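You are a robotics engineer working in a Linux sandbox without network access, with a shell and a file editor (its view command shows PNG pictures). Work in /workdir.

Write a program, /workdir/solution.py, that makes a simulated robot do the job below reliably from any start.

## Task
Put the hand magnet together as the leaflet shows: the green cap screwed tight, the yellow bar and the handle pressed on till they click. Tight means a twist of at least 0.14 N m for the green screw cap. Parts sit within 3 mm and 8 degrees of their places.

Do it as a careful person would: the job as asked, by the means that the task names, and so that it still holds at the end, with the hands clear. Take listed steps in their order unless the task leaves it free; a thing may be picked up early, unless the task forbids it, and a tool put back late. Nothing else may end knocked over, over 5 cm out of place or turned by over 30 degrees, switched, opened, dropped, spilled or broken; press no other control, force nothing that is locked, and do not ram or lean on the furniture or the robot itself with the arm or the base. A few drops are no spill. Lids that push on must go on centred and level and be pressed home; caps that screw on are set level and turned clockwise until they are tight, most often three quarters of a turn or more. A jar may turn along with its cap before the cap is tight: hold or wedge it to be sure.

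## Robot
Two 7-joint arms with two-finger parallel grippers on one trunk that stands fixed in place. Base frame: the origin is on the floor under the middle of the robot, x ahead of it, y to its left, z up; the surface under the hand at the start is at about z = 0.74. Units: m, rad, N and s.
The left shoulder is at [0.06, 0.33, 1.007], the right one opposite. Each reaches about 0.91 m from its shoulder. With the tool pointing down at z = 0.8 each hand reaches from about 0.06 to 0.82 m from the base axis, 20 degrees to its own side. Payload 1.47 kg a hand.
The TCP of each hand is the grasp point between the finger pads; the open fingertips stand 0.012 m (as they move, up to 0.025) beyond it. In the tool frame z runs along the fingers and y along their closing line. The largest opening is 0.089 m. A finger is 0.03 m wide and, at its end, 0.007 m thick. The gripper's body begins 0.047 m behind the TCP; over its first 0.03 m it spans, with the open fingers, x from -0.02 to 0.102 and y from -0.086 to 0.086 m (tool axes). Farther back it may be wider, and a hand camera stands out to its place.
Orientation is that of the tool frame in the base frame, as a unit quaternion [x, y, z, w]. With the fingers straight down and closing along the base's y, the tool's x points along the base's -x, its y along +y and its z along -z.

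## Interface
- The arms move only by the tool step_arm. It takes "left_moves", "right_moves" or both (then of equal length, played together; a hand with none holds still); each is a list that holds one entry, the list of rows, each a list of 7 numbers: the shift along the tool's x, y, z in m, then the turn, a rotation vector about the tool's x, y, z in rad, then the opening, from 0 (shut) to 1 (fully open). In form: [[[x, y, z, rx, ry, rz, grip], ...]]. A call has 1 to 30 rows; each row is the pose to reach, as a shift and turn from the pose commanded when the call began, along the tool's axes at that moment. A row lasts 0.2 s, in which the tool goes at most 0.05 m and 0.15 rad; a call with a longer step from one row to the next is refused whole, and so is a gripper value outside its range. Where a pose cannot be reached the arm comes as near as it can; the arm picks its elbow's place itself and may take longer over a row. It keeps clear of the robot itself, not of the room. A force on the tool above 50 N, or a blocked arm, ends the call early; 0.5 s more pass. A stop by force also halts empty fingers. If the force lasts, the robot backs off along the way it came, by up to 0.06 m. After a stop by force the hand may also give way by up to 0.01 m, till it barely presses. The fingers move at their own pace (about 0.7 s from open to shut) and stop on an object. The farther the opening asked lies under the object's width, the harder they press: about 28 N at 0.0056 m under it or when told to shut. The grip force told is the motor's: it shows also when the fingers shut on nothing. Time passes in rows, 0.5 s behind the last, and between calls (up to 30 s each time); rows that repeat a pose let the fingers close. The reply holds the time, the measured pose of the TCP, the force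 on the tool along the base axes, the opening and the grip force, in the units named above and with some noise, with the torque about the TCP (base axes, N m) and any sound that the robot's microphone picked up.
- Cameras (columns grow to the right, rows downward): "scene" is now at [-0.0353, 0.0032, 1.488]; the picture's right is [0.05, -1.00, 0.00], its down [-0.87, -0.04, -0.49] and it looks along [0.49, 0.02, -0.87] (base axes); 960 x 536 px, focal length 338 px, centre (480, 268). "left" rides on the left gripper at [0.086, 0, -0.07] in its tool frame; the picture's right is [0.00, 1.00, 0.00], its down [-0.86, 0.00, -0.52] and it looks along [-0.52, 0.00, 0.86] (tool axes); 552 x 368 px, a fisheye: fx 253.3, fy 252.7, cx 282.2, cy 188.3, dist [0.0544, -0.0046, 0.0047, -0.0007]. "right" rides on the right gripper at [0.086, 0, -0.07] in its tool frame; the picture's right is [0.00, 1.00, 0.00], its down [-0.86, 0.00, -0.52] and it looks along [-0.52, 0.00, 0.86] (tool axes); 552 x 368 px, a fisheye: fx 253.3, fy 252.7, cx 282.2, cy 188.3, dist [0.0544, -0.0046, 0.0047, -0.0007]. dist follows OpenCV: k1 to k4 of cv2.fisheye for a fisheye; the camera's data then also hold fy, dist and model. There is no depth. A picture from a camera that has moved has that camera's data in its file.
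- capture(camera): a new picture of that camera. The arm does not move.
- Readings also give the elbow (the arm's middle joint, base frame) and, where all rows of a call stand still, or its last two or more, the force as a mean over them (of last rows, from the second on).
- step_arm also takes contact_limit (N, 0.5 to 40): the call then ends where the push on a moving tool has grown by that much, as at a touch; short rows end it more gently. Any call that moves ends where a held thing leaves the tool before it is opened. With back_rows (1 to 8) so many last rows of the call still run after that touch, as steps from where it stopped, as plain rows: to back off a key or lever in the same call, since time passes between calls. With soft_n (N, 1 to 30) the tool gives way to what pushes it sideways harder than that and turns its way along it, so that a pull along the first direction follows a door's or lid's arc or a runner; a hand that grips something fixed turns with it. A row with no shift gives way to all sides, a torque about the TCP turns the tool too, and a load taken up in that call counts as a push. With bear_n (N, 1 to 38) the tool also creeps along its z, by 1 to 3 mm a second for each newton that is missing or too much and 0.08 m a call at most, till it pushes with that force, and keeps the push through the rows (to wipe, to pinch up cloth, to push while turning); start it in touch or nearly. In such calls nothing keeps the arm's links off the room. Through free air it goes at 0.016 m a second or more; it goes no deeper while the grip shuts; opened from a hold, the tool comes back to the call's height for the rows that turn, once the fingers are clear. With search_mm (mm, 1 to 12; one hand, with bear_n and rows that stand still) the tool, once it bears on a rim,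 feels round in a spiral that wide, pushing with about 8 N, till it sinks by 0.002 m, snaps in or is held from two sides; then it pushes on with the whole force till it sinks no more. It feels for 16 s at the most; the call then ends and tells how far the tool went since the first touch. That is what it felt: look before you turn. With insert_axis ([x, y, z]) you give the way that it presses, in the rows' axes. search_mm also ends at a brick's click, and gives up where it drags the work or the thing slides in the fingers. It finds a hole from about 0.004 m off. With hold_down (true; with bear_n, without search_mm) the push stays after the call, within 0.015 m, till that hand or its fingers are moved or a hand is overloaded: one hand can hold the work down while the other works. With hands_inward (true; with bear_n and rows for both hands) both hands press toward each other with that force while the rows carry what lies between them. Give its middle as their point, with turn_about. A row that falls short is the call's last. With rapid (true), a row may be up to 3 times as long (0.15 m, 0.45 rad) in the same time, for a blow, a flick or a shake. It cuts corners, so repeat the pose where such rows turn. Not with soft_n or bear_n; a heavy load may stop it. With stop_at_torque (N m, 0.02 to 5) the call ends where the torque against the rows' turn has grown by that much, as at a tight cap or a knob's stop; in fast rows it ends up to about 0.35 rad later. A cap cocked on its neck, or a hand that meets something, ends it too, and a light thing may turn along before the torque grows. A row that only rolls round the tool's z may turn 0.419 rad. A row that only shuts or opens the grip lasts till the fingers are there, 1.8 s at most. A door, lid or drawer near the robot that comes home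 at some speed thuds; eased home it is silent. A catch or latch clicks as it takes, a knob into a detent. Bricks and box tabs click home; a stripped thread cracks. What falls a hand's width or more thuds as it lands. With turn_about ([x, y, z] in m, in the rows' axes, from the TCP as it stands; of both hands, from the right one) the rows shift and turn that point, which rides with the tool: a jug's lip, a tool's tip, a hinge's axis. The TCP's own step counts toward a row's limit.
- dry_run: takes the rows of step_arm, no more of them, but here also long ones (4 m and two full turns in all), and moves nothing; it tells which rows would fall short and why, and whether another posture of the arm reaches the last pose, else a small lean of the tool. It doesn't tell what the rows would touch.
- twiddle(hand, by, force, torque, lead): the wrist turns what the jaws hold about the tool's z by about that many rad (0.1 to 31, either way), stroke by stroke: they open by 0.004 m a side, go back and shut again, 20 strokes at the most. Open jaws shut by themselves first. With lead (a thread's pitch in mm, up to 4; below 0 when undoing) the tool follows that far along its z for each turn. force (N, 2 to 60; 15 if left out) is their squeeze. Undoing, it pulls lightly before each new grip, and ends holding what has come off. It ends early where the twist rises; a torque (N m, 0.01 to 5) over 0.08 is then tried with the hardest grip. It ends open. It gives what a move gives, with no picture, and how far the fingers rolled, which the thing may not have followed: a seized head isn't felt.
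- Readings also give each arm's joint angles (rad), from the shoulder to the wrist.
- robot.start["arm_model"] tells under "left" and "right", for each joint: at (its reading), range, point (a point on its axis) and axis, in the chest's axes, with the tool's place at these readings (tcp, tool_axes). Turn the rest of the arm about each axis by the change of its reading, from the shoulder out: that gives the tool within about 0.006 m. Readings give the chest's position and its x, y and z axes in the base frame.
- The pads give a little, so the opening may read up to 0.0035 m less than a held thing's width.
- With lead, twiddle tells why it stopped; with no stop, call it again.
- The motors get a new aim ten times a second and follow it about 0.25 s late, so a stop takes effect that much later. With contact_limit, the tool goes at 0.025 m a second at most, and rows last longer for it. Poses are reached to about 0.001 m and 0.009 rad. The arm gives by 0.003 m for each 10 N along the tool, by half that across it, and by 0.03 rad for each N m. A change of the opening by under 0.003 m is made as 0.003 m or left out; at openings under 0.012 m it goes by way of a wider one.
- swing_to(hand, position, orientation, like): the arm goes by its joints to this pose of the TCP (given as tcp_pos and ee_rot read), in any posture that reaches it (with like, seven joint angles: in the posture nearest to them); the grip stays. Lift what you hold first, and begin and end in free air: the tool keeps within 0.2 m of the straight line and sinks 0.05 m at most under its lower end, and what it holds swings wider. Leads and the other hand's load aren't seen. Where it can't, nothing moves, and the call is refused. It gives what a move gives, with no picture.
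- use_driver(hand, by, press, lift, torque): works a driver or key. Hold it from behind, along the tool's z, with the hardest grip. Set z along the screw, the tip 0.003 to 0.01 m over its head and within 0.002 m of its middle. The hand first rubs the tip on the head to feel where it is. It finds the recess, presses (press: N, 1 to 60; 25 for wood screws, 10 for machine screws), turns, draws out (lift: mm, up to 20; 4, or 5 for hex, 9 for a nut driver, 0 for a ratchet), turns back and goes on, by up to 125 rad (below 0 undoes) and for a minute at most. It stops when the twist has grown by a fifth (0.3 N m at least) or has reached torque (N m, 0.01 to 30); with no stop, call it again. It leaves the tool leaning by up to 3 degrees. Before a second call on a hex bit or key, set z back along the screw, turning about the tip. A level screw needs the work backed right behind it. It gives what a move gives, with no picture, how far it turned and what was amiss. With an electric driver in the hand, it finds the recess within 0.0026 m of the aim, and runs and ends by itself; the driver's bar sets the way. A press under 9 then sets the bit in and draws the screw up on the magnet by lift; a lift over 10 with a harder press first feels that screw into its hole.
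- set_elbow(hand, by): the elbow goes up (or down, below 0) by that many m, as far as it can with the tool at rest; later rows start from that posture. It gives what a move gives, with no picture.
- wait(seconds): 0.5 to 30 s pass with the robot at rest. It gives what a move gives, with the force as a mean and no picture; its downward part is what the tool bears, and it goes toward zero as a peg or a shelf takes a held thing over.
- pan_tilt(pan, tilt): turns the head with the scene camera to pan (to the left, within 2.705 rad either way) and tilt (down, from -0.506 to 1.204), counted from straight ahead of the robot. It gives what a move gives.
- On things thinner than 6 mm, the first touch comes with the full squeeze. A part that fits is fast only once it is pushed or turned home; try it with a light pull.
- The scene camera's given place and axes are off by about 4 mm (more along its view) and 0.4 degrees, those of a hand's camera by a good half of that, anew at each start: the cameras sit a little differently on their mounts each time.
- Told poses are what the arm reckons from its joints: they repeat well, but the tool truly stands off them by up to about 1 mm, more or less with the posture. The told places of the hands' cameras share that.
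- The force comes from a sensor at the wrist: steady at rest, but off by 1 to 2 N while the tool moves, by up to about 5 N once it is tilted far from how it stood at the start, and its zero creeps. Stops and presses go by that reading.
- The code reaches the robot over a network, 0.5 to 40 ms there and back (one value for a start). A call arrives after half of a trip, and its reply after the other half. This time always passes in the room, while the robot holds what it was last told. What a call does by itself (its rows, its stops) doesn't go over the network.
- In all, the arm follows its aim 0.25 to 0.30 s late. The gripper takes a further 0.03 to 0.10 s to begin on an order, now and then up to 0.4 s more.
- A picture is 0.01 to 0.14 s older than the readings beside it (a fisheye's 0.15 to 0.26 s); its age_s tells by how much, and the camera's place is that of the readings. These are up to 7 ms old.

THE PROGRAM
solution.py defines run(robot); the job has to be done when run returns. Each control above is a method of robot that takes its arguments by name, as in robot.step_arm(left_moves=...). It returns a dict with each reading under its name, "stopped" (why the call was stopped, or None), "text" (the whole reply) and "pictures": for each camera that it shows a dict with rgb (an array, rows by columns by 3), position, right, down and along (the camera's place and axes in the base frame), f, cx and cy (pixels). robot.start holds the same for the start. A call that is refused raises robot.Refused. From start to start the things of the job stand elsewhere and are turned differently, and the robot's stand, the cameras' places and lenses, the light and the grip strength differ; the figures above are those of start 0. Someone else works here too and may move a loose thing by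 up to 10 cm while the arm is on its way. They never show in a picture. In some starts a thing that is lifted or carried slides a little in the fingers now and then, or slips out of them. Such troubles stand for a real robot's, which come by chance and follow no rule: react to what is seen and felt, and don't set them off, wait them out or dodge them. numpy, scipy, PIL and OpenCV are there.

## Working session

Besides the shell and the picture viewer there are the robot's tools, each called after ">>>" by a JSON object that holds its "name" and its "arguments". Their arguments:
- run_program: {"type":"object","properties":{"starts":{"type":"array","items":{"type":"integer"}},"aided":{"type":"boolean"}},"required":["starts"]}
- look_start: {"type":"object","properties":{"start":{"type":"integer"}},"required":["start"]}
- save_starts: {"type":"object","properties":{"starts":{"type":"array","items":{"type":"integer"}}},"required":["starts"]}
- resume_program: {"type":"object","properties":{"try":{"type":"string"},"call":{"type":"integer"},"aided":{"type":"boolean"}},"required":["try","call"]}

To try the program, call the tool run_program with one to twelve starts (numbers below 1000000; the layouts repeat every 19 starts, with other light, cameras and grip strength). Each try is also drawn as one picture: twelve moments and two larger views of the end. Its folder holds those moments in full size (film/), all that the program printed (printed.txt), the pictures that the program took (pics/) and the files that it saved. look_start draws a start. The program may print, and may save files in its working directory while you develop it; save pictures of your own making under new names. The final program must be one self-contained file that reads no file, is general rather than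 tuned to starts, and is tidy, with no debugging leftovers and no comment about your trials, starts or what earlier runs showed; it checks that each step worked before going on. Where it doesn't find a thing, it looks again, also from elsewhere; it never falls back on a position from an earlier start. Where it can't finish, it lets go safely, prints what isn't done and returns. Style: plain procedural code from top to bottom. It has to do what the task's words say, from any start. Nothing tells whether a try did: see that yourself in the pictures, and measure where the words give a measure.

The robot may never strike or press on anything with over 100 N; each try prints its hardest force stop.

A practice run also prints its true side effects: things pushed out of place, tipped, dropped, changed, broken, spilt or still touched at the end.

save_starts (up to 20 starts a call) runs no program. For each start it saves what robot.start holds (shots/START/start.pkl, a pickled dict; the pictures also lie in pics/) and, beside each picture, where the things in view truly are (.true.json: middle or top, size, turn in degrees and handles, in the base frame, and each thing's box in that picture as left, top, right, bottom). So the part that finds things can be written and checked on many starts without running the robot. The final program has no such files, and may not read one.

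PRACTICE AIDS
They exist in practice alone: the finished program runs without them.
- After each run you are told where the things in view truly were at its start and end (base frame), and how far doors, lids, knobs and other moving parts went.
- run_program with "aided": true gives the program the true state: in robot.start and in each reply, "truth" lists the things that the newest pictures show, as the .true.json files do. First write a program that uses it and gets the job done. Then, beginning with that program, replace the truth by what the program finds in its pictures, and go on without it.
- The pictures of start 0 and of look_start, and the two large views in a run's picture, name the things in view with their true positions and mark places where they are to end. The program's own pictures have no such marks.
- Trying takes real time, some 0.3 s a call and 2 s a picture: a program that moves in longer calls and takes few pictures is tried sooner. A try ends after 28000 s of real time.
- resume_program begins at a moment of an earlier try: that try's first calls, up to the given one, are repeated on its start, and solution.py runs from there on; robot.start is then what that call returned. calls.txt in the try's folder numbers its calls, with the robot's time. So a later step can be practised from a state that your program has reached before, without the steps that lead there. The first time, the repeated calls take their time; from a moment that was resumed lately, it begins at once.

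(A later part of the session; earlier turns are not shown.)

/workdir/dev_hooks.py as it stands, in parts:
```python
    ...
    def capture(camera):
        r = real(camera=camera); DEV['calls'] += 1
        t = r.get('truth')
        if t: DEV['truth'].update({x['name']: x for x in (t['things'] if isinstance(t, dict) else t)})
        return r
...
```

```bash
cd /workdir && ls runs/021_start48 && grep -v "^  view \|^    #" runs/021_start48/log.txt | sed -n 30,120p | cut -c1-260; cat src/20_models.py
```

```text
calls.txt
film
film.png
log.txt
pics
printed.txt
solution.py
state_cap.pkl
state_rod.pkl
views.pkl
PLAN cap left merit 9.6 pick lean 60 place lean 120 cam up -0.87 heading -999 open 0.075 depth 12.0 aside -8.0 hold 0.001 low 0.864 [ 1.03  1.05 -0.15  1.2  -1.12  1.06  2.09] None
neighbour spring 0.73
there 0.59 cap [ 651.2 -108.9  757. ] tilt 179.9 yaw 115.7 ERR [ 2.2  0.1 -0. ] true tilt 180 yaw -98.0
there 0.61 cap [ 651.2 -109.8  757.3] tilt 179.9 yaw 115.7 ERR [ 2.2 -0.8  0.3] true tilt 180 yaw -98.0
search 0.65 cap [575.  -15.  757.1] tilt 180.0 yaw -8.6 ERR [ 1.  -0.   0.1] true tilt 180 yaw 71.0
PLAN cap right merit 9.0 pick lean 60 place lean 120 cam up -0.87 heading -999 open 0.075 depth 12.0 aside -8.0 hold 0.001 low 0.864 [ 0.07  0.87  0.1   1.49  0.98  1.31 -2.34] None
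neighbour spring 0.69
there 0.60 cap [575.  -15.7 757.6] tilt 179.9 yaw -8.6 ERR [ 1.  -0.7  0.6] true tilt 180 yaw 71.0
neighbour bar 0.65
neighbour spring 0.66
there 0.63 cap [574.8 -15.5 757.4] tilt 179.9 yaw -8.6 ERR [ 0.8 -0.5  0.4] true tilt 180 yaw 71.0
search 0.64 cap [642.  -79.8 756.8] tilt 180.0 yaw -3.4 ERR [ 2.   0.2 -0.2] true tilt 180 yaw -147.0
PLAN cap right merit 9.3 pick lean 60 place lean 120 cam up -0.87 heading -999 open 0.075 depth 12.0 aside -8.0 hold 0.001 low 0.864 [ 0.81  0.69 -0.08  1.82 -1.39  0.98  2.39] None
there 0.58 cap [641.8 -79.9 757.7] tilt 180.0 yaw -3.4 ERR [1.8 0.1 0.7] true tilt 180 yaw -147.0
there 0.59 cap [641.8 -80.  757.6] tilt 179.9 yaw -3.4 ERR [1.8 0.  0.6] true tilt 180 yaw -147.0
search 0.65 cap [648.1 -81.8 756.9] tilt 180.0 yaw -26.3 ERR [ 2.1  0.2 -0.1] true tilt 180 yaw 124.0
PLAN cap right merit 9.7 pick lean 60 place lean 120 cam up -0.87 heading -999 open 0.075 depth 12.0 aside -8.0 hold 0.001 low 0.864 [ 0.75  0.64 -0.06  1.91 -1.56  0.89  2.44] None
there 0.57 cap [648.1 -82.2 757.3] tilt 180.0 yaw -26.3 ERR [ 2.1 -0.2  0.3] true tilt 180 yaw 124.0
there 0.58 cap [647.  -80.9 757.4] tilt 179.9 yaw -26.3 ERR [1.  1.1 0.4] true tilt 180 yaw 124.0
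search 0.64 cap [641.6 -83.3 757. ] tilt 180.0 yaw -16.3 ERR [ 1.6  0.7 -0. ] true tilt 180 yaw 33.0
PLAN cap right merit 9.7 pick lean 60 place lean 120 cam up -0.87 heading -999 open 0.075 depth 12.0 aside -8.0 hold 0.001 low 0.864 [ 0.79  0.66 -0.07  1.86 -1.44  0.95  2.41] None
there 0.59 cap [641.2 -83.2 757.9] tilt 179.9 yaw -16.3 ERR [1.2 0.8 0.9] true tilt 180 yaw 33.0
there 0.59 cap [641.5 -83.4 757.6] tilt 179.9 yaw -16.3 ERR [1.5 0.6 0.6] true tilt 180 yaw 33.0
search 0.65 cap [645.1 -80.5 756.9] tilt 180.0 yaw -12.0 ERR [ 2.1  0.5 -0.1] true tilt 180 yaw -52.0
PLAN cap right merit 9.7 pick lean 60 place lean 120 cam up -0.87 heading -999 open 0.075 depth 12.0 aside -8.0 hold 0.001 low 0.864 [ 0.76  0.64 -0.06  1.9  -1.54  0.9   2.43] None
there 0.58 cap [645.  -81.  757.2] tilt 180.0 yaw -12.0 ERR [ 2.  -0.   0.2] true tilt 180 yaw -52.0
there 0.58 cap [645.1 -80.7 757.4] tilt 179.9 yaw -12.0 ERR [2.1 0.3 0.4] true tilt 180 yaw -52.0
search 0.64 cap [642.9 -80.1 756.9] tilt 180.0 yaw -19.9 ERR [ 1.9 -0.1 -0.1] true tilt 180 yaw -138.0
PLAN cap right merit 9.2 pick lean 60 place lean 120 cam up -0.87 heading -999 open 0.075 depth 12.0 aside -8.0 hold 0.001 low 0.864 [ 0.71  0.59 -0.04  1.99 -1.72  0.83  2.49] None
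there 0.59 cap [642.9 -80.6 756.9] tilt 180.0 yaw -19.9 ERR [ 1.9 -0.6 -0.1] true tilt 180 yaw -138.0
there 0.59 cap [642.8 -80.2 757.3] tilt 180.0 yaw -19.9 ERR [ 1.8 -0.2  0.3] true tilt 180 yaw -138.0
search 0.64 cap [636.8 -81.2 756.8] tilt 180.0 yaw -12.1 ERR [ 1.8  0.8 -0.2] true tilt 180 yaw 134.0
PLAN cap right merit 9.6 pick lean 60 place lean 120 cam up -0.87 heading -999 open 0.075 depth 11.9 aside -8.0 hold 0.001 low 0.864 [ 0.17  0.55 -0.01  2.05  1.82  0.82 -2.53] None
neighbour spring 0.73
there 0.61 cap [636.5 -82.5 757.5] tilt 179.9 yaw -12.1 ERR [ 1.5 -0.5  0.5] true tilt 180 yaw 134.0
neighbour spring 0.66
there 0.60 cap [636.7 -82.5 757.7] tilt 179.9 yaw -12.1 ERR [ 1.7 -0.5  0.7] true tilt 180 yaw 134.0
search 0.65 cap [643.2 -80.7 756.8] tilt 180.0 yaw -23.6 ERR [ 2.2  0.3 -0.2] true tilt 180 yaw -54.0
PLAN cap right merit 9.6 pick lean 60 place lean 120 cam up -0.87 heading -999 open 0.075 depth 12.0 aside -8.0 hold 0.001 low 0.864 [ 0.74  0.61 -0.05  1.95 -1.62  0.87  2.46] None
there 0.57 cap [642.7 -80.8 757.5] tilt 179.9 yaw -23.6 ERR [1.7 0.2 0.5] true tilt 180 yaw -54.0
there 0.61 cap [643.  -80.8 757.6] tilt 179.9 yaw -23.6 ERR [2.  0.2 0.6] true tilt 180 yaw -54.0
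search 0.64 cap [639.9 -78.9 757. ] tilt 180.0 yaw -17.6 ERR [ 1.9  0.1 -0. ] true tilt 180 yaw -143.0
PLAN cap right merit 9.6 pick lean 60 place lean 120 cam up -0.87 heading -999 open 0.075 depth 12.0 aside -8.0 hold 0.001 low 0.864 [ 0.8   0.68 -0.07  1.84 -1.4   0.97  2.4 ] None
there 0.59 cap [639.5 -79.1 757.7] tilt 179.9 yaw -17.6 ERR [ 1.5 -0.1  0.7] true tilt 180 yaw -143.0
there 0.56 cap [639.7 -79.  757.7] tilt 179.9 yaw -17.6 ERR [1.7 0.  0.7] true tilt 180 yaw -143.0
search 0.64 cap [645.5 -83.8 756.8] tilt 180.0 yaw -11.6 ERR [ 1.5  0.2 -0.2] true tilt 180 yaw 123.0
PLAN cap right merit 9.7 pick lean 60 place lean 120 cam up -0.87 heading -999 open 0.075 depth 12.0 aside -8.0 hold 0.001 low 0.864 [ 0.75  0.63 -0.06  1.92 -1.55  0.89  2.44] None
there 0.57 cap [645.2 -84.  757.8] tilt 179.9 yaw -11.6 ERR [1.2 0.  0.8] true tilt 180 yaw 123.0
there 0.58 cap [645.4 -83.8 757.8] tilt 179.9 yaw -11.6 ERR [1.4 0.2 0.8] true tilt 180 yaw 123.0
search 0.64 cap [641.3 -80.2 756.8] tilt 180.0 yaw -25.4 ERR [ 2.3  0.8 -0.2] true tilt 180 yaw 35.0
PLAN cap right merit 9.6 pick lean 60 place lean 120 cam up -0.87 heading -999 open 0.075 depth 11.9 aside -8.0 hold 0.001 low 0.864 [ 0.15  0.57 -0.01  2.02  1.77  0.83 -2.51] None
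neighbour spring 0.75
there 0.60 cap [641.  -81.6 757.5] tilt 179.9 yaw -25.4 ERR [ 2.  -0.6  0.5] true tilt 180 yaw 35.0
neighbour spring 0.63
there 0.60 cap [641.2 -81.6 757.7] tilt 179.8 yaw -25.4 ERR [ 2.2 -0.6  0.7] true tilt 180 yaw 35.0
search 0.64 cap [642.1 -79.9 756.9] tilt 180.0 yaw -23.9 ERR [ 2.1  0.1 -0.1] true tilt 180 yaw -143.0
PLAN cap right merit 9.6 pick lean 60 place lean 120 cam up -0.87 heading -999 open 0.075 depth 12.0 aside -8.0 hold 0.001 low 0.864 [ 0.74  0.61 -0.05  1.95 -1.61  0.87  2.46] None
there 0.59 cap [641.7 -80.2 757.5] tilt 180.0 yaw -23.9 ERR [ 1.7 -0.2  0.5] true tilt 180 yaw -143.0
there 0.59 cap [642.  -80.1 757.4] tilt 179.9 yaw -23.9 ERR [ 2.  -0.1  0.4] true tilt 180 yaw -143.0
search 0.65 cap [641.1 -80.4 756.9] tilt 180.0 yaw -26.4 ERR [ 2.1  0.6 -0.1] true tilt 180 yaw 124.0
PLAN cap right merit 9.7 pick lean 60 place lean 120 cam up -0.87 heading -999 open 0.075 depth 12.0 aside -8.0 hold 0.001 low 0.864 [ 0.76  0.63 -0.06  1.92 -1.55  0.9   2.44] None
there 0.60 cap [640.6 -80.7 757.7] tilt 180.0 yaw -26.4 ERR [1.6 0.3 0.7] true tilt 180 yaw 124.0
there 0.60 cap [641.  -80.7 757.5] tilt 180.0 yaw -26.4 ERR [2.  0.3 0.5] true tilt 180 yaw 124.0
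search 0.64 cap [642.  -82.2 756.9] tilt 180.0 yaw -3.5 ERR [ 2.   0.8 -0.1] true tilt 180 yaw 34.0
PLAN cap right merit 9.7 pick lean 60 place lean 120 cam up -0.87 heading -999 open 0.075 depth 12.0 aside -8.0 hold 0.001 low 0.864 [ 0.8   0.69 -0.08  1.83 -1.39  0.98  2.39] None
there 0.59 cap [641.7 -82.2 757.7] tilt 179.9 yaw -3.5 ERR [1.7 0.8 0.7] true tilt 180 yaw 34.0
there 0.58 cap [641.8 -82.3 757.6] tilt 179.9 yaw -3.5 ERR [1.8 0.7 0.6] true tilt 180 yaw 34.0
Traceback (most recent call last):
  File "solution.py", line 1447, in run
    fit_part(to_do[0])
    ~~~~~~~~^^^^^^^^^^
  File "solution.py", line 1431, in fit_part
    side = put_on(name)
  File "solution.py", line 1417, in put_on
    raise RuntimeError(f"the {name} could not be put on")
RuntimeError: the cap could not be put on

END real 1150s ['rod']
# ---------------------------------------------------------------- the things of the job

TABLE_Z, BOARD_Z = 0.740, 0.749
TABLE = [dict(box((-212, -900, -60), (600, 900, -9)), ground=True)]
BOARD = [dict(solid, ground=True) for solid in (box((-119.3, -278.5, -9), (119.3, 278.5, 0.7)),
                                                box((34, 104, 0.7), (86, 156, 7)),
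                                                disc(0, 3, 27, at=(-30, -200)))]
BOARD += [box((-5, -35, 0.7), (65, 35, 20))] + [
    disc(0, height, 3.5, at=at) for at, height in
    (((-10, 210), 10), ((-50, 130), 7), ((-60, 50), 16), ((-60, -60), 8), ((60, -120), 14))]
CAN_SEAT = pose((0.03, 0, 0.0015))
LEAFLETS = [box((0, -900, 0), (150, 500, 285), T=pose((0.135, 0, -0.009)) @ turned(Y, 15))]
TRUNK = [box((-150, -270, 0), (110, 270, 1080))]
CAN = [disc(0, 62, 23, 20.6)]
SOLIDS = dict(
    rod=[disc(0, 3.6, 19), disc(3.6, 102.7, 3.75), disc(102.7, 104, 2.65)],
    magnet=[disc(0.7, 11.7, 19, 4.9)],
    buffer=[disc(0.7, 8.9, 14, 4.5)],
    spring=[disc(0.4, 33, 7.7, 5.8)],
    cap=[disc(10.5, 15.8, 26.3, 4.5), disc(1.2, 10.5, 26.3, 23.5), disc(0.6, 1.2, 29.6, 23.5)],
    bar=[box((-20.6, -8.3, 10.3), (20.6, 8.3, 20), bevel=3.5), disc(0.7, 10.3, 7.7, 5)],
    handle=[tube((-26, 0, 105.3), (26, 0, 105.3), 8.7), disc(0.6, 11.2, 30.3, 27.5)]
    + [tube((side * x0, 0, z0), (side * x1, 0, z1), 1.5) for side in (-1, 1)
       for x0, z0, x1, z1 in ((30, 8, 35, 29), (35, 29, 35, 99), (35, 99, 29, 105.3))])


def tip_reach(width):
    """How far the fingertips stand beyond the TCP at this opening."""
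    return np.interp(width, (0, .022, .036, .0486, .062, .076, .0889),
                     (.0248, .0251, .0245, .0232, .0205, .0168, .0124))


def fingers(width):
    y, z = width * 500, tip_reach(width) * 1e3
    return [box((-16, side * y, z - back), (16, side * (y + thick), z - front))
            for side in (-1, 1) for front, back, thick in ((0, 11, 7), (11, 43, 12))]


def hand_body(width):
    y, z = width * 500, tip_reach(width) * 1e3
    return ([tube((0, side * (y + 12), z - 44), (0, side * (y + 34), z - 72), 14) for side in (-1, 1)]
            + [box((-25, -53, -75), (25, 53, -46)), box((-38, -53, -155), (38, 53, -75)),
               box((-58, -20, -120), (-30, 20, -83)), disc(-200, -155, 42)])


EYE = np.array([0.086, 0, -0.07])
CAMERA_BODY = [box((73, -14, -98), (111, 14, -64)), tube((35, 0, -122), (90, 0, -92), 9)]


def make_model(solids, step, colour=None, tinted=1, rests=()):
    """A thing's solids with its outline and skin. The first `tinted` solids have its colour;
    rests lists how it may lie, as (lean in degrees, count of headings, their span)."""
    model = dict(solids=solids, edges=outline(solids, step), skin=skin(solids, 2 * step), colour=colour,
                 round=all(solid["ring"] >= 0 and solid["frame"][2, 2] > 0.999 for solid in solids))
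    if colour:
        points = skin(solids[:tinted], 0.002)
        middle = points.mean(0)
        cloud = np.random.default_rng(0).uniform(points.min(0) - 0.012, points.max(0) + 0.012, (20000, 3))
        gap = distance_to(solids[:tinted])(cloud)
        model.update(middle=middle, core=cloud[gap < 0][:40], halo=cloud[abs(gap - 0.01) < 0.002][:30],
                     size=min(0.04, np.linalg.norm(points - middle, axis=1).max()),
                     extent=np.linalg.norm(model["skin"] - middle, axis=1).max(),
                     tint=0.3 if colour in ("light", "grey") else 0.7, rests=[])
        for lean, count, span in rests:
            for heading in np.arange(count) * span / count:
                T = turned(Z, heading) @ turned(X, lean) @ pose(-middle)
                model["rests"].append(pose(-Z * carry(T, model["skin"])[:, 2].min()) @ T)
    return model


RING_RESTS = ((0, 1, 360), (30, 6, 360), (90, 6, 180))
MODELS = dict(
    board=make_model(BOARD, 0.004),
    can=make_model(CAN, 0.002),
    cap=make_model(SOLIDS["cap"], 0.003, "green", 3, ((0, 1, 360), (25, 6, 360), (180, 1, 360))),
    handle=make_model(SOLIDS["handle"], 0.003, "green", 1, ((0, 12, 180), (100, 36, 360))),
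    rod=make_model(SOLIDS["rod"], 0.0025, "yellow", 2, ((0, 1, 360), (99, 36, 360))),
    bar=make_model(SOLIDS["bar"], 0.0015, "yellow", 2, ((0, 12, 180), (90, 24, 360), (180, 12, 180))),
    magnet=make_model(SOLIDS["magnet"], 0.002, "dark", 1, RING_RESTS),
    buffer=make_model(SOLIDS["buffer"], 0.002, "light", 1, RING_RESTS),
    spring=make_model(SOLIDS["spring"], 0.0015, "grey", 1, ((0, 1, 360), (90, 12, 180))))
```

```bash
cd /workdir && cat dev_hooks.py && grep -v "^  view " runs/021_start48/log.txt | sed -n '/^PLAN cap right merit 9.3/,/^PLAN cap right merit 9.7/p' | head -50 | cut -c1-260
```

```text
# ================================================================ dev hooks
import pickle, time, traceback, os, glob
DEV = dict(truth={}, calls=0, views=[], marks=[], t0=time.time())
TRUE_NAMES = dict(cap='green screw cap', handle='bow handle', rod='brass pull rod', bar='yellow release bar', magnet='ring magnet', buffer='buffer ring', spring='return spring', can='magnet can')
TRUE_MID = dict(cap=.008, handle=.0572, rod=.052, bar=.010, magnet=.006, buffer=.0045, spring=.0165, can=.031)
np.set_printoptions(precision=2, suppress=True, linewidth=250)


def log(*a):
    with open('log.txt', 'a') as f:
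        print(*a, file=f)


def log_way(T):
    return '%s%s' % (np.round(T[:3, 3] * 1e3, 1), np.round(np.degrees(turn_of(T)), 1))


def log_call(name, a):
    r = link['reply']; DEV['calls'] += 1
    if DEV['calls'] > 900 and not DEV.get('cut'):
        DEV['cut'] = True; raise RuntimeError('too many calls')
    side = a.get('hand') or ('left' if 'left_moves' in a else 'right' if 'right_moves' in a else None)
    if side:
        opts = {k: v for k, v in a.items() if k in ('contact_limit', 'bear_n', 'stop_at_torque', 'search_mm', 'soft_n')}
        log('    #%d %.0fs %s %s' % (DEV['calls'], r['clock'], name, side), opts or '', np.round(reading(side, 'tcp_pos') * 1e3, 1), 'F', r[side + '_force'], 'T', r[side + '_wrist_torque'],
            'w', r[side + '_opening'], r[side + '_finger_force'], r.get('heard') or '', (r['stopped'] or '')[:110], np.round(reading(side, 'joint angles'), 1) if name == 'swing_to' else '')


def log_view(side, shot, view, cover):
    d = hands[side]['drift']
    DEV['views'].append(dict(side=side, shot=shot, pose=view['pose'], fix=hands[side]['fix'], where=dict(where), load=hands[side]['load'], marks=[]))
    log('  view', len(DEV['views']) - 1, side, 'drift', (carry(d, shot[1][:3, 3]) - shot[1][:3, 3]) * 1e3, np.degrees(turn_of(d)), 'board %.2f n %d' % (edge_score(MODELS['board'], where['board'], [view], cover), len(in_sight(view, MODELS['board'], where['board'], cover)[0])))


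def log_part(tag, name, T):
    t = DEV['truth'].get(TRUE_NAMES[name]); c = carry(T, TRUE_MID[name] * Z); tilt = np.degrees(np.arccos(np.clip(T[2, 2], -1, 1)))
    if DEV['views']: DEV['views'][-1]['marks'].append((tag, name, T))
    log(tag, name, np.round(c * 1e3, 1), 'tilt %.1f yaw %.1f' % (tilt, np.degrees(np.arctan2(T[1, 0], T[0, 0]))), '' if t is None else 'ERR %s true tilt %s yaw %s' % (np.round((c - t['centre']) * 1e3, 1), t['tilt'], t['yaw']))


def log_plan(name, p):
    if p is None: return log('PLAN', name, None)
    U = where[name] @ p['grasp']; g = p['grasp']; pt = carry(np.linalg.inv(g), p['point'])
    log('PLAN', name, p['side'], 'merit %.1f pick lean %.0f place lean %.0f cam up %.2f heading %.0f open %.3f depth %.1f aside %.1f hold %.3f low %.3f' % (
        p['merit'], np.degrees(np.arccos(min(1, -U[2, 2]))), np.degrees(np.arccos(min(1, -g[2, 2]))), g[2, 0], p.get('heading', -999), p['opening'], (tip_reach(p['width']) - pt[2]) * 1e3, pt[0] * 1e3, p['point'][2], release_height(name, p)), p['joints'], p.get('set_joints'))


def log_trouble():
    log(traceback.format_exc())


FLIP = ()


def flip(name):
    """test only: lays a part upside down"""
    global upside_down, grasps
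    real, real_grasps = upside_down, grasps
    for _ in range(4):
        find_missing()
        if real(where[name]):
            return log('NOTE flipped', name)
        upside_down = lambda T: True
        grasps = lambda n: [p for p in real_grasps(n) if n == 'cap' or (where[n] @ p['grasp'] @ turned(Y, 70) @ np.linalg.inv(p['grasp']))[2, 2] < -0.85]
        plan = plan_for(name, [], False)
        log_plan(name, plan)
        if plan is None:
            upside_down, grasps = real, real_grasps
            plan = plan_for(name, [], False)
            log_plan(name, plan)
        if plan is not None and take(name, plan):
            lay_aside(name, plan)
        upside_down, grasps = real, real_grasps
    log('NOTE notflipped', name)


def checkpoint(name):
    if name in FLIP:
        log('===== flip' + name, 'after call', DEV['calls'])
        flip(name)
    log('=====', name, 'after call', DEV['calls'], 'real %.0fs' % (time.time() - DEV['t0']))
    pickle.dump(dict(where=where, fitted=fitted, hands=hands, doubts=doubts, last_seen=last_seen, calls=DEV['calls'], clock=link['reply']['clock'], tcp=link['reply']['left_tcp_pos']), open('state_%s.pkl' % name, 'wb'))


def restore(robot):
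    real = robot.capture
    def capture(camera):
        r = real(camera=camera); DEV['calls'] += 1
        t = r.get('truth')
        if t: DEV['truth'].update({x['name']: x for x in (t['things'] if isinstance(t, dict) else t)})
        return r
    robot.capture = capture
    if robot.start['clock'] < 1: return False
    for s in RESUME:
        s = pickle.loads(s)
        if abs(s['clock'] - robot.start['clock']) < 0.3:
            where.update(s['where']); fitted.extend(s['fitted']); hands.update(s['hands']); doubts.extend(s['doubts']); DEV['calls'] = s['calls']; last_seen.update(s.get("last_seen", {}))
            return True
    raise ValueError('no state for clock %s' % robot.start['clock'])


def log_end():
    log('END real %.0fs' % (time.time() - DEV['t0']), fitted)


_run = run
def run(robot):
    try:
        _run(robot)
    except Exception:
        log_trouble(); raise
    finally:
        for v in DEV['views']:
            p = v['shot'][0]; v['shot'] = (dict(p, rgb=cv2.imencode('.png', np.asarray(p['rgb']))[1]), *v['shot'][1:])
        pickle.dump(DEV['views'], open('views.pkl', 'wb'))
PLAN cap right merit 9.3 pick lean 60 place lean 120 cam up -0.87 heading -999 open 0.075 depth 12.0 aside -8.0 hold 0.001 low 0.864 [ 0.81  0.69 -0.08  1.82 -1.39  0.98  2.39] None
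    #169 323s step_arm right  [ 601.  -118.   929.5] F [-0.4, -0.1, 0.6] T [0.01, -0.05, -0.01] w 0.0753 0.0   
    #170 325s swing_to right  [ 595.8 -122.7  901.6] F [-0.5, -0.2, 0.5] T [0.02, -0.04, 0.05] w 0.0753 0.0   [ 0.6  0.4 -0.   1.7 -0.6  1.1  2.3]
    #171 327s swing_to right  [603.6 -55.5 912.1] F [-0.7, -0.4, 0.5] T [-0.04, 0.01, 0.14] w 0.0753 0.1   [ 0.8  0.4 -0.1  1.9 -1.3  1.   2.2]
    #172 328s step_arm right  [603.3 -55.8 797.4] F [-0.5, -0.4, 0.6] T [-0.03, 0.04, 0.13] w 0.0753 0.1   
there 0.58 cap [641.8 -79.9 757.7] tilt 180.0 yaw -3.4 ERR [1.8 0.1 0.7] true tilt 180 yaw -147.0
    #175 333s step_arm right {'contact_limit': 4} [636.7 -77.  774.8] F [-0.6, -0.5, 0.5] T [-0.04, 0.01, 0.15] w 0.0753 0.1   
there 0.59 cap [641.8 -80.  757.6] tilt 179.9 yaw -3.4 ERR [1.8 0.  0.6] true tilt 180 yaw -147.0
    #178 335s step_arm right  [636.4 -76.9 774.8] F [-0.5, -0.5, 0.5] T [-0.03, 0.03, 0.13] w 0.0753 0.1   
    #179 337s step_arm right  [636.4 -76.8 774.9] F [-0.7, -0.6, 0.5] T [-0.03, 0.0, 0.18] w 0.0585 27.7   
    #180 340s step_arm right  [636.1 -77.  913.9] F [-0.5, -0.5, 0.1] T [-0.05, 0.0, 0.14] w 0.0585 28.0   
    #181 342s swing_to right  [ 542.4 -120.5  843.3] F [-0.4, -0.5, 0.4] T [0.08, -0.05, 0.01] w 0.0585 28.0   [ 0.6  0.4 -0.1  1.9 -0.3  0.9  1.8]
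    #182 344s swing_to right  [533.1 -84.1 874.9] F [-0.4, -0.1, 0.4] T [-0.02, -0.04, -0.02] w 0.0585 27.7   [ 0.4  0.3 -0.   2.1  0.7  0.8  1.4]
    #183 346s swing_to right  [ 611.7 -132.9  956.8] F [-0.6, 0.0, 0.2] T [-0.08, -0.01, 0.0] w 0.0585 27.7   [0.2 0.1 0.  2.2 1.7 0.7 1. ]
    #184 347s step_arm right  [ 611.6 -133.4  848. ] F [-0.4, -0.1, 0.4] T [-0.09, 0.02, 0.04] w 0.0585 27.9   
    #185 351s step_arm right {'contact_limit': 3} [ 611.4 -133.9  821.5] F [-0.4, -0.1, 0.5] T [-0.11, 0.02, 0.04] w 0.0585 27.9   
    #186 352s step_arm right  [ 611.4 -133.8  821.6] F [-0.5, -0.1, 0.5] T [-0.1, 0.02, 0.03] w 0.0663 0.1   
    #187 353s step_arm right  [ 589.5 -167.6  842.1] F [-0.4, 0.3, 0.6] T [-0.1, 0.02, 0.01] w 0.0663 0.1   
    #188 354s step_arm right  [ 589.5 -167.4  842.1] F [-0.4, 0.2, 0.6] T [-0.11, 0.02, 0.01] w 0.0195 0.0   
    #189 356s step_arm right  [ 588.3 -166.6  956.1] F [-0.6, 0.0, 0.5] T [-0.08, 0.0, 0.03] w 0.0195 0.0   
    #190 359s swing_to right  [570.9 -94.8 938.9] F [-0.3, 0.0, 0.4] T [-0.04, -0.05, -0.01] w 0.0195 0.0   [ 0.2  0.2  0.   2.   0.8  0.9 -0.7]
    #191 361s swing_to right  [ 599.4 -117.9  928.8] F [-0.4, -0.3, 0.4] T [0.04, -0.07, 0.0] w 0.0195 0.0   [ 0.4  0.4 -0.   1.6 -0.   1.1 -2.3]
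    #194 365s step_arm right  [ 599.5 -118.6  928.8] F [-0.4, -0.1, 0.6] T [0.03, -0.05, -0.01] w 0.0195 0.1   
    #197 370s step_arm right  [ 599.5 -118.9  929.2] F [-0.6, -0.2, 0.6] T [0.02, -0.07, -0.01] w 0.0195 0.0   
    #200 374s step_arm right  [ 599.6 -118.4  928.9] F [-0.5, -0.2, 0.5] T [0.03, -0.07, 0.0] w 0.0195 0.1   
search 0.65 cap [648.1 -81.8 756.9] tilt 180.0 yaw -26.3 ERR [ 2.1  0.2 -0.1] true tilt 180 yaw 124.0
PLAN cap right merit 9.7 pick lean 60 place lean 120 cam up -0.87 heading -999 open 0.075 depth 12.0 aside -8.0 hold 0.001 low 0.864 [ 0.75  0.64 -0.06  1.91 -1.56  0.89  2.44] None
```

View /workdir/runs/021_start48/film.png

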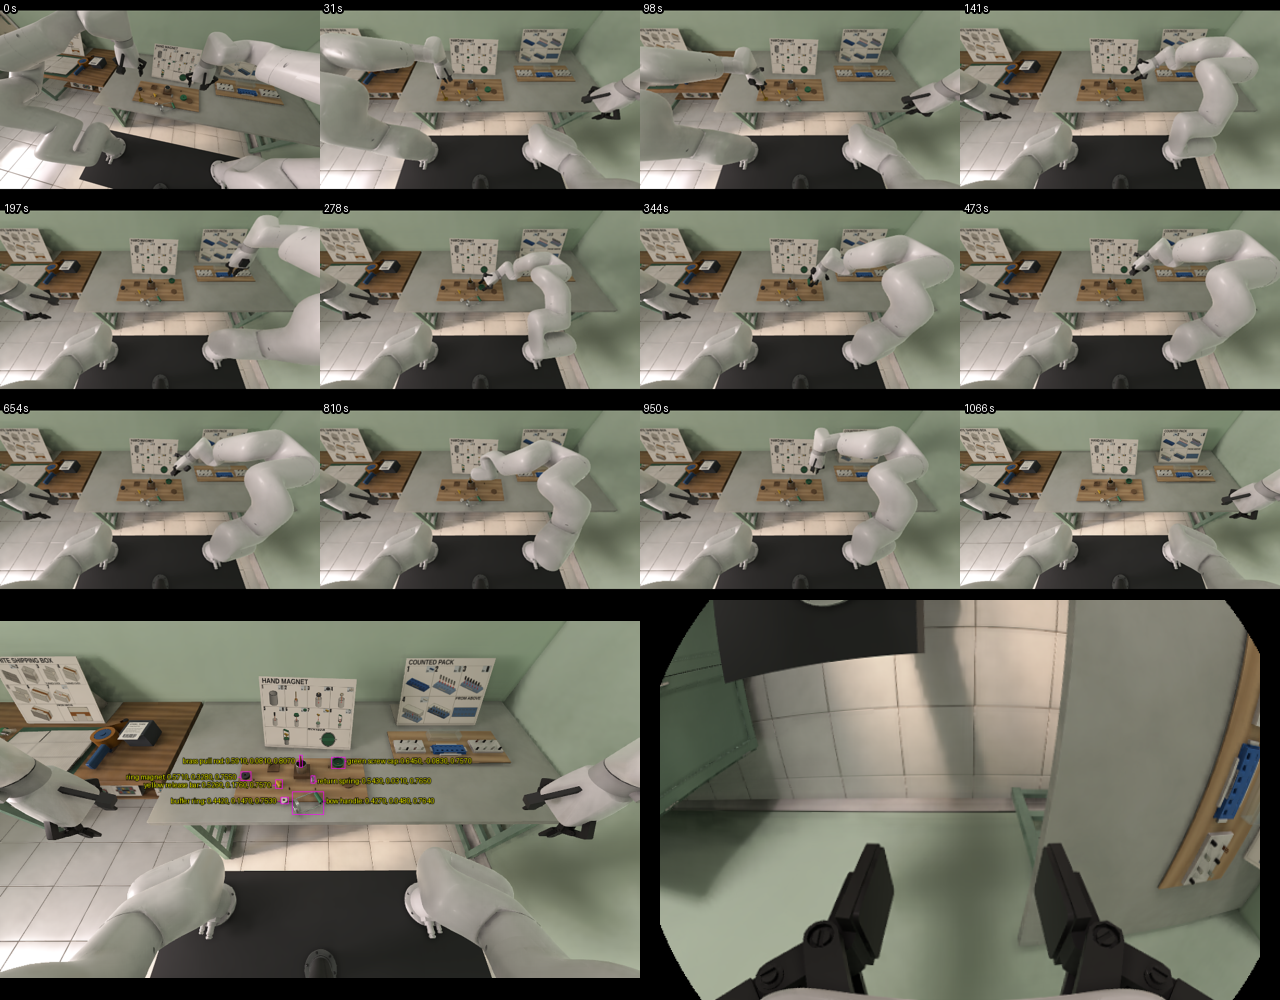

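```bash
cd /workdir && ls runs/021_start48/film && sed -n 176,190p runs/021_start48/calls.txt | cut -c1-330; grep -v "^  view " runs/021_start48/log.txt | sed -n '/flipcap/,/===== cap/p' | cut -c1-240
```

```text
00_0s.png
01_31s.png
02_98s.png
03_141s.png
04_197s.png
05_278s.png
06_344s.png
07_473s.png
08_654s.png
09_810s.png
10_950s.png
11_1066s.png
176 334.1 s wait
177 334.1 s capture
178 335.0 s step_arm
179 336.7 s step_arm
180 340.4 s step_arm
181 342.2 s swing_to
182 344.1 s swing_to
183 345.9 s swing_to
184 347.3 s step_arm
185 350.6 s step_arm
186 351.8 s step_arm
187 353.1 s step_arm
188 354.5 s step_arm
189 356.0 s step_arm
190 358.6 s swing_to
===== flipcap after call 64
PLAN cap right merit 9.1 pick lean 60 place lean 60 cam up 0.87 heading -999 open 0.069 depth 9.4 aside -12.0 hold 0.009 low 0.805 [ 0.01  0.73  0.05  1.74  1.05  1.27 -2.44] None
    #65 134s swing_to left  [ 477.3  434.8 1028.4] F [-0.1, 0.0, 0.1] T [0.01, -0.01, 0.0] w 0.0657 0.1   [ 0.  -0.2 -0.2  2.1 -0.1  1.2 -1.1]
    #66 136s swing_to left  [ 218.7  549.9 1019.1] F [-0.2, -0.2, 0.4] T [0.05, -0.03, 0.0] w 0.0657 0.0   [-0.5 -0.8 -0.3  2.5 -0.2  1.4 -2.3]
    #67 137s step_arm right  [ 218.4 -548.5 1020.6] F [0.1, -0.3, 0.0] T [0.04, 0.01, 0.0] w 0.0687 0.1   
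    #68 139s swing_to right  [ 441.4 -388.5  994.3] F [0.0, -0.1, 0.3] T [0.01, 0.01, 0.0] w 0.0687 0.0   [-0.2 -0.1 -0.2  2.1  0.4  1.4 -2.3]
    #69 141s swing_to right  [ 563.4 -110.9  912.4] F [-0.3, 0.3, 0.0] T [0.01, -0.02, 0.0] w 0.0687 0.1   [ 0.   0.5  0.   1.8  1.   1.4 -2.3]
    #70 143s step_arm right  [ 562.7 -109.7  798.9] F [-0.1, 0.3, 0.1] T [0.0, -0.01, 0.03] w 0.0687 0.1   
neighbour spring 0.69
there 0.75 cap [552.8 -68.5 757.5] tilt 0.1 yaw -104.3 ERR [ 1.8 -0.5  0.5] true tilt 0 yaw -39.0
    #73 148s step_arm right {'contact_limit': 4} [552.7 -72.4 776. ] F [-0.3, 0.4, 0.1] T [-0.01, -0.04, 0.01] w 0.0687 0.0   
neighbour spring 0.65
there 0.71 cap [552.8 -68.7 757.8] tilt 0.1 yaw -104.3 ERR [ 1.8 -0.7  0.8] true tilt 0 yaw -39.0
    #76 150s step_arm right  [553.  -72.8 776.2] F [0.0, 0.3, 0.1] T [0.0, -0.02, 0.04] w 0.0687 0.0   
    #77 151s step_arm right  [553.4 -72.7 777.6] F [-0.4, -0.4, 3.2] T [-0.07, 0.04, 0.03] w 0.0525 27.3   
    #78 155s step_arm right  [553.1 -72.8 915.3] F [-0.3, 0.2, -0.4] T [0.04, -0.02, 0.0] w 0.0525 28.0   
    #79 158s swing_to right  [592.6 -87.1 943. ] F [-0.2, 0.1, -0.2] T [-0.01, -0.01, 0.04] w 0.0525 28.2   [ 0.2  0.3 -0.   2.   1.3  1.1 -0.7]
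    #80 160s swing_to right  [ 610.2 -136.5  957.4] F [-0.1, 0.1, -0.1] T [-0.05, 0.0, 0.06] w 0.0525 27.4   [ 0.2  0.2 -0.1  2.2  1.6  0.8  1. ]
    #81 162s step_arm right  [ 611.  -136.2  849.8] F [0.1, 0.0, 0.0] T [-0.06, 0.03, 0.08] w 0.0525 27.6   
    #82 165s step_arm right {'contact_limit': 3} [ 611.6 -135.8  822.9] F [-0.2, 0.0, 0.0] T [-0.06, 0.02, 0.05] w 0.0525 27.9   
    #83 166s step_arm right  [ 611.6 -135.8  823. ] F [0.0, 0.0, 0.1] T [-0.05, 0.02, 0.07] w 0.0609 0.1   
    #84 168s step_arm right  [ 592.  -171.3  844.5] F [-0.2, 0.2, 0.2] T [-0.07, 0.02, 0.04] w 0.0609 0.1   
    #85 169s step_arm right  [ 592.3 -170.1  844.7] F [-0.2, 0.1, -0.1] T [-0.03, -0.01, 0.05] w 0.0207 0.1   
    #86 171s step_arm right  [ 591.3 -169.9  957.8] F [-0.4, 0.2, 0.2] T [-0.07, 0.0, 0.02] w 0.0207 0.0   
    #87 173s swing_to right  [ 570.3 -105.3  935.2] F [-0.2, 0.0, 0.1] T [0.0, -0.02, 0.01] w 0.0207 0.1   [ 0.3  0.2 -0.1  1.9  0.8  1.  -0.7]
    #88 176s swing_to right  [ 600.4 -120.5  930.5] F [-0.2, -0.4, 0.0] T [0.05, -0.03, 0.0] w 0.0207 0.0   [ 0.4  0.4 -0.   1.6  0.   1.1 -2.4]
    #91 180s step_arm right  [ 600.7 -120.7  930.1] F [-0.2, -0.3, 0.0] T [0.03, -0.02, -0.02] w 0.0207 0.0   
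    #94 184s step_arm right  [ 600.8 -120.4  930. ] F [-0.1, -0.2, 0.2] T [0.03, -0.01, -0.01] w 0.0207 0.1   
    #97 188s step_arm right  [ 600.6 -119.9  930.6] F [-0.3, -0.1, 0.2] T [0.01, -0.03, -0.01] w 0.0207 0.0   
search 0.56 cap [ 651.1 -108.8  756.9] tilt 180.0 yaw 115.7 ERR [ 2.1  0.2 -0.1] true tilt 180 yaw -98.0
NOTE flipped cap
===== cap after call 99 real 268s
```

```bash
cd /workdir && cp solution.py solution_021.py && cat > solution.py <<'EOF'
import numpy as np
from scipy.spatial.transform import Rotation
def show(robot, tag):
    for cam in ('scene', 'right'):
        r = robot.capture(camera=cam)
        t = r.get('truth'); t = t['things'] if isinstance(t, dict) else t
        print(tag, cam, [(x['centre'], x['tilt'], x['yaw']) for x in t if 'cap' in x['name']], r['right_tcp_pos'], np.round(Rotation.from_quat(r['right_ee_rot']).as_matrix()[2], 2))
def run(robot):
    show(robot, 'held')
    robot.step_arm(right_moves=[[[0, 0, 0, 0, 0, 0, 0.75]] * 2])
    show(robot, 'opened')
EOF
```

```text
(no output)
```

>>> {"name": "resume_program", "arguments": {"try": "021_start48", "call": 185, "aided": true}}

```text
start 48: the program crashed; ended at 351 s after 1 calls; force stops 0; side effects: hm cap is still touched; picture: runs/022_start48/film.png
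truly, at the start (base frame, m): brass pull rod middle [0.457, 0.284, 0.801], turned -73.0 degrees; ring magnet middle [0.571, 0.328, 0.755], turned -26.0 degrees; buffer ring middle [0.442, 0.147, 0.753], turned 12.0 degrees; return spring middle [0.543, 0.031, 0.765], turned 134.0 degrees; green screw cap middle [0.551, -0.068, 0.757], turned -39.0 degrees; yellow release bar middle [0.526, 0.176, 0.757], turned -148.0 degrees; bow handle middle [0.427, 0.048, 0.764], turned 29.0 degrees; magnet can middle [0.59, 0.08, 0.782], turned -90.0 degrees; magnet work board middle [0.56, 0.08, 0.754], turned -90.0 degrees
truly, at the end (base frame, m): brass pull rod middle [0.591, 0.081, 0.807], turned -92.0 degrees; ring magnet middle [0.571, 0.328, 0.755], turned -26.0 degrees; buffer ring middle [0.442, 0.147, 0.753], turned 12.0 degrees; return spring middle [0.543, 0.031, 0.765], turned 134.0 degrees; green screw cap middle [0.621, -0.12, 0.827], turned 160.0 degrees; yellow release bar middle [0.526, 0.176, 0.757], turned -148.0 degrees; bow handle middle [0.427, 0.048, 0.764], turned 29.0 degrees; magnet can middle [0.59, 0.08, 0.782], turned -90.0 degrees; magnet work board middle [0.56, 0.08, 0.754], turned -90.0 degrees; hand magnet leaflet middle [0.848, 0.056, 0.873], turned -93.0 degrees
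Traceback (most recent call last):
  File "solution.py", line 9, in run
    show(robot, 'held')
    ~~~~^^^^^^^^^^^^^^^
  File "solution.py", line 7, in show
    print(tag, cam, [(x['centre'], x['tilt'], x['yaw']) for x in t if 'cap' in x['name']], r['right_tcp_pos'], np.round(Rotation.from_quat(r['right_ee_rot']).as_matrix()[2], 2))
                                                                                           ~^^^^^^^^^^^^^^^^^
KeyError: 'right_tcp_pos'
```

```bash
cd /workdir && cat > solution.py <<'EOF'
import numpy as np
from scipy.spatial.transform import Rotation
def show(robot, tag):
    for cam in ('scene', 'right'):
        r = robot.capture(camera=cam)
        t = r.get('truth'); t = t['things'] if isinstance(t, dict) else t
        print(tag, cam, [(x['centre'], x['tilt'], x['yaw']) for x in t if 'cap' in x['name']])
def run(robot):
    r = robot.start
    print(r['right_tcp_pos'], np.round(Rotation.from_quat(r['right_ee_rot']).as_matrix(), 2))
    show(robot, 'held')
    robot.step_arm(right_moves=[[[0, 0, 0, 0, 0, 0, 0.75]] * 2])
    show(robot, 'opened')
    robot.step_arm(right_moves=[[[0, 0, -0.02, 0, 0, 0, 0.75], [0, 0, -0.045, 0, 0, 0, 0.75]]])
    show(robot, 'backed')
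EOF
```

```text
(no output)
```

>>> {"name": "resume_program", "arguments": {"try": "021_start48", "call": 185, "aided": true}}

```text
start 48: the program ran to its end; ended at 353 s after 8 calls; force stops 0; side effects: none; picture: runs/023_start48/film.png
truly, at the start (base frame, m): brass pull rod middle [0.457, 0.284, 0.801], turned -73.0 degrees; ring magnet middle [0.571, 0.328, 0.755], turned -26.0 degrees; buffer ring middle [0.442, 0.147, 0.753], turned 12.0 degrees; return spring middle [0.543, 0.031, 0.765], turned 134.0 degrees; green screw cap middle [0.551, -0.068, 0.757], turned -39.0 degrees; yellow release bar middle [0.526, 0.176, 0.757], turned -148.0 degrees; bow handle middle [0.427, 0.048, 0.764], turned 29.0 degrees; magnet can middle [0.59, 0.08, 0.782], turned -90.0 degrees; magnet work board middle [0.56, 0.08, 0.754], turned -90.0 degrees
truly, at the end (base frame, m): brass pull rod middle [0.591, 0.081, 0.807], turned -92.0 degrees; ring magnet middle [0.571, 0.328, 0.755], turned -26.0 degrees; buffer ring middle [0.442, 0.147, 0.753], turned 12.0 degrees; return spring middle [0.543, 0.031, 0.765], turned 134.0 degrees; green screw cap middle [0.646, -0.082, 0.757], turned 124.0 degrees; yellow release bar middle [0.526, 0.176, 0.757], turned -148.0 degrees; bow handle middle [0.427, 0.048, 0.764], turned 29.0 degrees; magnet can middle [0.59, 0.08, 0.782], turned -90.0 degrees; magnet work board middle [0.56, 0.08, 0.754], turned -90.0 degrees; hand magnet leaflet middle [0.848, 0.056, 0.873], turned -93.0 degrees
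[0.6114, -0.1336, 0.8215] [[-0.26 -0.84  0.48]
 [-0.39  0.54  0.74]
 [-0.88  0.   -0.47]]
held scene [([0.621, -0.12, 0.827], 58, 160.0)]
held right [([0.621, -0.12, 0.827], 58, 160.0)]
opened scene [([0.646, -0.082, 0.757], 180, 124.0)]
opened right [([0.646, -0.082, 0.757], 180, 124.0)]
backed scene [([0.646, -0.082, 0.757], 180, 124.0)]
backed right [([0.646, -0.082, 0.757], 180, 124.0)]
```

```bash
cd /workdir && cat > tv.py <<'EOF'
import sys
lean, z = float(sys.argv[1]), float(sys.argv[2])
open('solution.py','w').write('''
import numpy as np
from scipy.spatial.transform import Rotation
def show(robot, tag):
    r = robot.capture(camera='scene')
    t = r.get('truth'); t = t['things'] if isinstance(t, dict) else t
    print(tag, [(x['centre'], x['tilt'], x['yaw']) for x in t if 'cap' in x['name']])
def run(robot):
    r = robot.start
    R = Rotation.from_quat(r['right_ee_rot']).as_matrix()
    way = np.r_[R.T @ [0, 0, %f - r['right_tcp_pos'][2]], 0, np.radians(%f + 62), 0]
    r = robot.step_arm(right_moves=[[[*map(float, way * k / 20), 0] for k in range(1, 21)]], contact_limit=3)
    print(r['right_tcp_pos'], r['stopped'], np.round(Rotation.from_quat(r['right_ee_rot']).as_matrix()[2], 2))
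    show(robot, 'held')
    robot.step_arm(right_moves=[[[0, 0, 0, 0, 0, 0, 0.75]] * 2])
    show(robot, 'opened')
    robot.step_arm(right_moves=[[[0, 0, -0.02, 0, 0, 0, 0.75], [0, 0, -0.045, 0, 0, 0, 0.75]]])
    show(robot, 'backed')
''' % (z, lean))
EOF
python tv.py -75 0.845; cat runs/023_start48/printed.txt | head -0
```

```text
(no output)
```

>>> {"name": "resume_program", "arguments": {"try": "021_start48", "call": 185, "aided": true}}

```text
start 48: the program ran to its end; ended at 357 s after 6 calls; force stops 0; side effects: none; picture: runs/024_start48/film.png
truly, at the start (base frame, m): brass pull rod middle [0.457, 0.284, 0.801], turned -73.0 degrees; ring magnet middle [0.571, 0.328, 0.755], turned -26.0 degrees; buffer ring middle [0.442, 0.147, 0.753], turned 12.0 degrees; return spring middle [0.543, 0.031, 0.765], turned 134.0 degrees; green screw cap middle [0.551, -0.068, 0.757], turned -39.0 degrees; yellow release bar middle [0.526, 0.176, 0.757], turned -148.0 degrees; bow handle middle [0.427, 0.048, 0.764], turned 29.0 degrees; magnet can middle [0.59, 0.08, 0.782], turned -90.0 degrees; magnet work board middle [0.56, 0.08, 0.754], turned -90.0 degrees
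truly, at the end (base frame, m): brass pull rod middle [0.591, 0.081, 0.807], turned -92.0 degrees; ring magnet middle [0.571, 0.328, 0.755], turned -26.0 degrees; buffer ring middle [0.442, 0.147, 0.753], turned 12.0 degrees; return spring middle [0.543, 0.031, 0.765], turned 134.0 degrees; green screw cap middle [0.606, -0.143, 0.757], turned 168.0 degrees; yellow release bar middle [0.526, 0.176, 0.757], turned -148.0 degrees; bow handle middle [0.427, 0.048, 0.764], turned 29.0 degrees; magnet can middle [0.59, 0.08, 0.782], turned -90.0 degrees; magnet work board middle [0.56, 0.08, 0.754], turned -90.0 degrees; hand magnet leaflet middle [0.848, 0.056, 0.873], turned -93.0 degrees
[0.6117, -0.1338, 0.8441] None [-0.97  0.   -0.26]
held [([0.62, -0.122, 0.853], 45, 164.0)]
opened [([0.606, -0.143, 0.757], 0, 168.0)]
backed [([0.606, -0.143, 0.757], 0, 168.0)]
```

```bash
cd /workdir && python tv.py -47 0.780
```

```text
(no output)
```

>>> {"name": "resume_program", "arguments": {"try": "021_start48", "call": 185, "aided": true}}

```text
start 48: the program ran to its end; ended at 357 s after 6 calls; force stops 0; side effects: none; picture: runs/025_start48/film.png
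truly, at the start (base frame, m): brass pull rod middle [0.457, 0.284, 0.801], turned -73.0 degrees; ring magnet middle [0.571, 0.328, 0.755], turned -26.0 degrees; buffer ring middle [0.442, 0.147, 0.753], turned 12.0 degrees; return spring middle [0.543, 0.031, 0.765], turned 134.0 degrees; green screw cap middle [0.551, -0.068, 0.757], turned -39.0 degrees; yellow release bar middle [0.526, 0.176, 0.757], turned -148.0 degrees; bow handle middle [0.427, 0.048, 0.764], turned 29.0 degrees; magnet can middle [0.59, 0.08, 0.782], turned -90.0 degrees; magnet work board middle [0.56, 0.08, 0.754], turned -90.0 degrees
truly, at the end (base frame, m): brass pull rod middle [0.591, 0.081, 0.807], turned -92.0 degrees; ring magnet middle [0.571, 0.328, 0.755], turned -26.0 degrees; buffer ring middle [0.442, 0.147, 0.753], turned 12.0 degrees; return spring middle [0.543, 0.031, 0.765], turned 134.0 degrees; green screw cap middle [0.644, -0.08, 0.757], turned 123.0 degrees; yellow release bar middle [0.526, 0.176, 0.757], turned -148.0 degrees; bow handle middle [0.427, 0.048, 0.764], turned 29.0 degrees; magnet can middle [0.59, 0.08, 0.782], turned -90.0 degrees; magnet work board middle [0.56, 0.08, 0.754], turned -90.0 degrees; hand magnet leaflet middle [0.848, 0.056, 0.873], turned -93.0 degrees
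[0.612, -0.1332, 0.7801] None [-0.73  0.   -0.68]
held [([0.622, -0.119, 0.78], 73, 155.0)]
opened [([0.644, -0.08, 0.757], 180, 123.0)]
backed [([0.644, -0.08, 0.757], 180, 123.0)]
```

```bash
cd /workdir && python tv.py -54 0.803
```

```text
(no output)
```

>>> {"name": "resume_program", "arguments": {"try": "021_start48", "call": 185, "aided": true}}

```text
start 48: the program ran to its end; ended at 357 s after 6 calls; force stops 0; side effects: none; picture: runs/026_start48/film.png
truly, at the start (base frame, m): brass pull rod middle [0.457, 0.284, 0.801], turned -73.0 degrees; ring magnet middle [0.571, 0.328, 0.755], turned -26.0 degrees; buffer ring middle [0.442, 0.147, 0.753], turned 12.0 degrees; return spring middle [0.543, 0.031, 0.765], turned 134.0 degrees; green screw cap middle [0.551, -0.068, 0.757], turned -39.0 degrees; yellow release bar middle [0.526, 0.176, 0.757], turned -148.0 degrees; bow handle middle [0.427, 0.048, 0.764], turned 29.0 degrees; magnet can middle [0.59, 0.08, 0.782], turned -90.0 degrees; magnet work board middle [0.56, 0.08, 0.754], turned -90.0 degrees
truly, at the end (base frame, m): brass pull rod middle [0.591, 0.081, 0.807], turned -92.0 degrees; ring magnet middle [0.571, 0.328, 0.755], turned -26.0 degrees; buffer ring middle [0.442, 0.147, 0.753], turned 12.0 degrees; return spring middle [0.543, 0.031, 0.765], turned 134.0 degrees; green screw cap middle [0.645, -0.085, 0.757], turned 125.0 degrees; yellow release bar middle [0.526, 0.176, 0.757], turned -148.0 degrees; bow handle middle [0.427, 0.048, 0.764], turned 29.0 degrees; magnet can middle [0.59, 0.08, 0.782], turned -90.0 degrees; magnet work board middle [0.56, 0.08, 0.754], turned -90.0 degrees; hand magnet leaflet middle [0.848, 0.056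, 0.873], turned -93.0 degrees
[0.6121, -0.1335, 0.8028] None [-0.81 -0.01 -0.59]
held [([0.622, -0.119, 0.805], 66, 157.0)]
opened [([0.645, -0.085, 0.757], 180, 125.0)]
backed [([0.645, -0.085, 0.757], 180, 125.0)]
```

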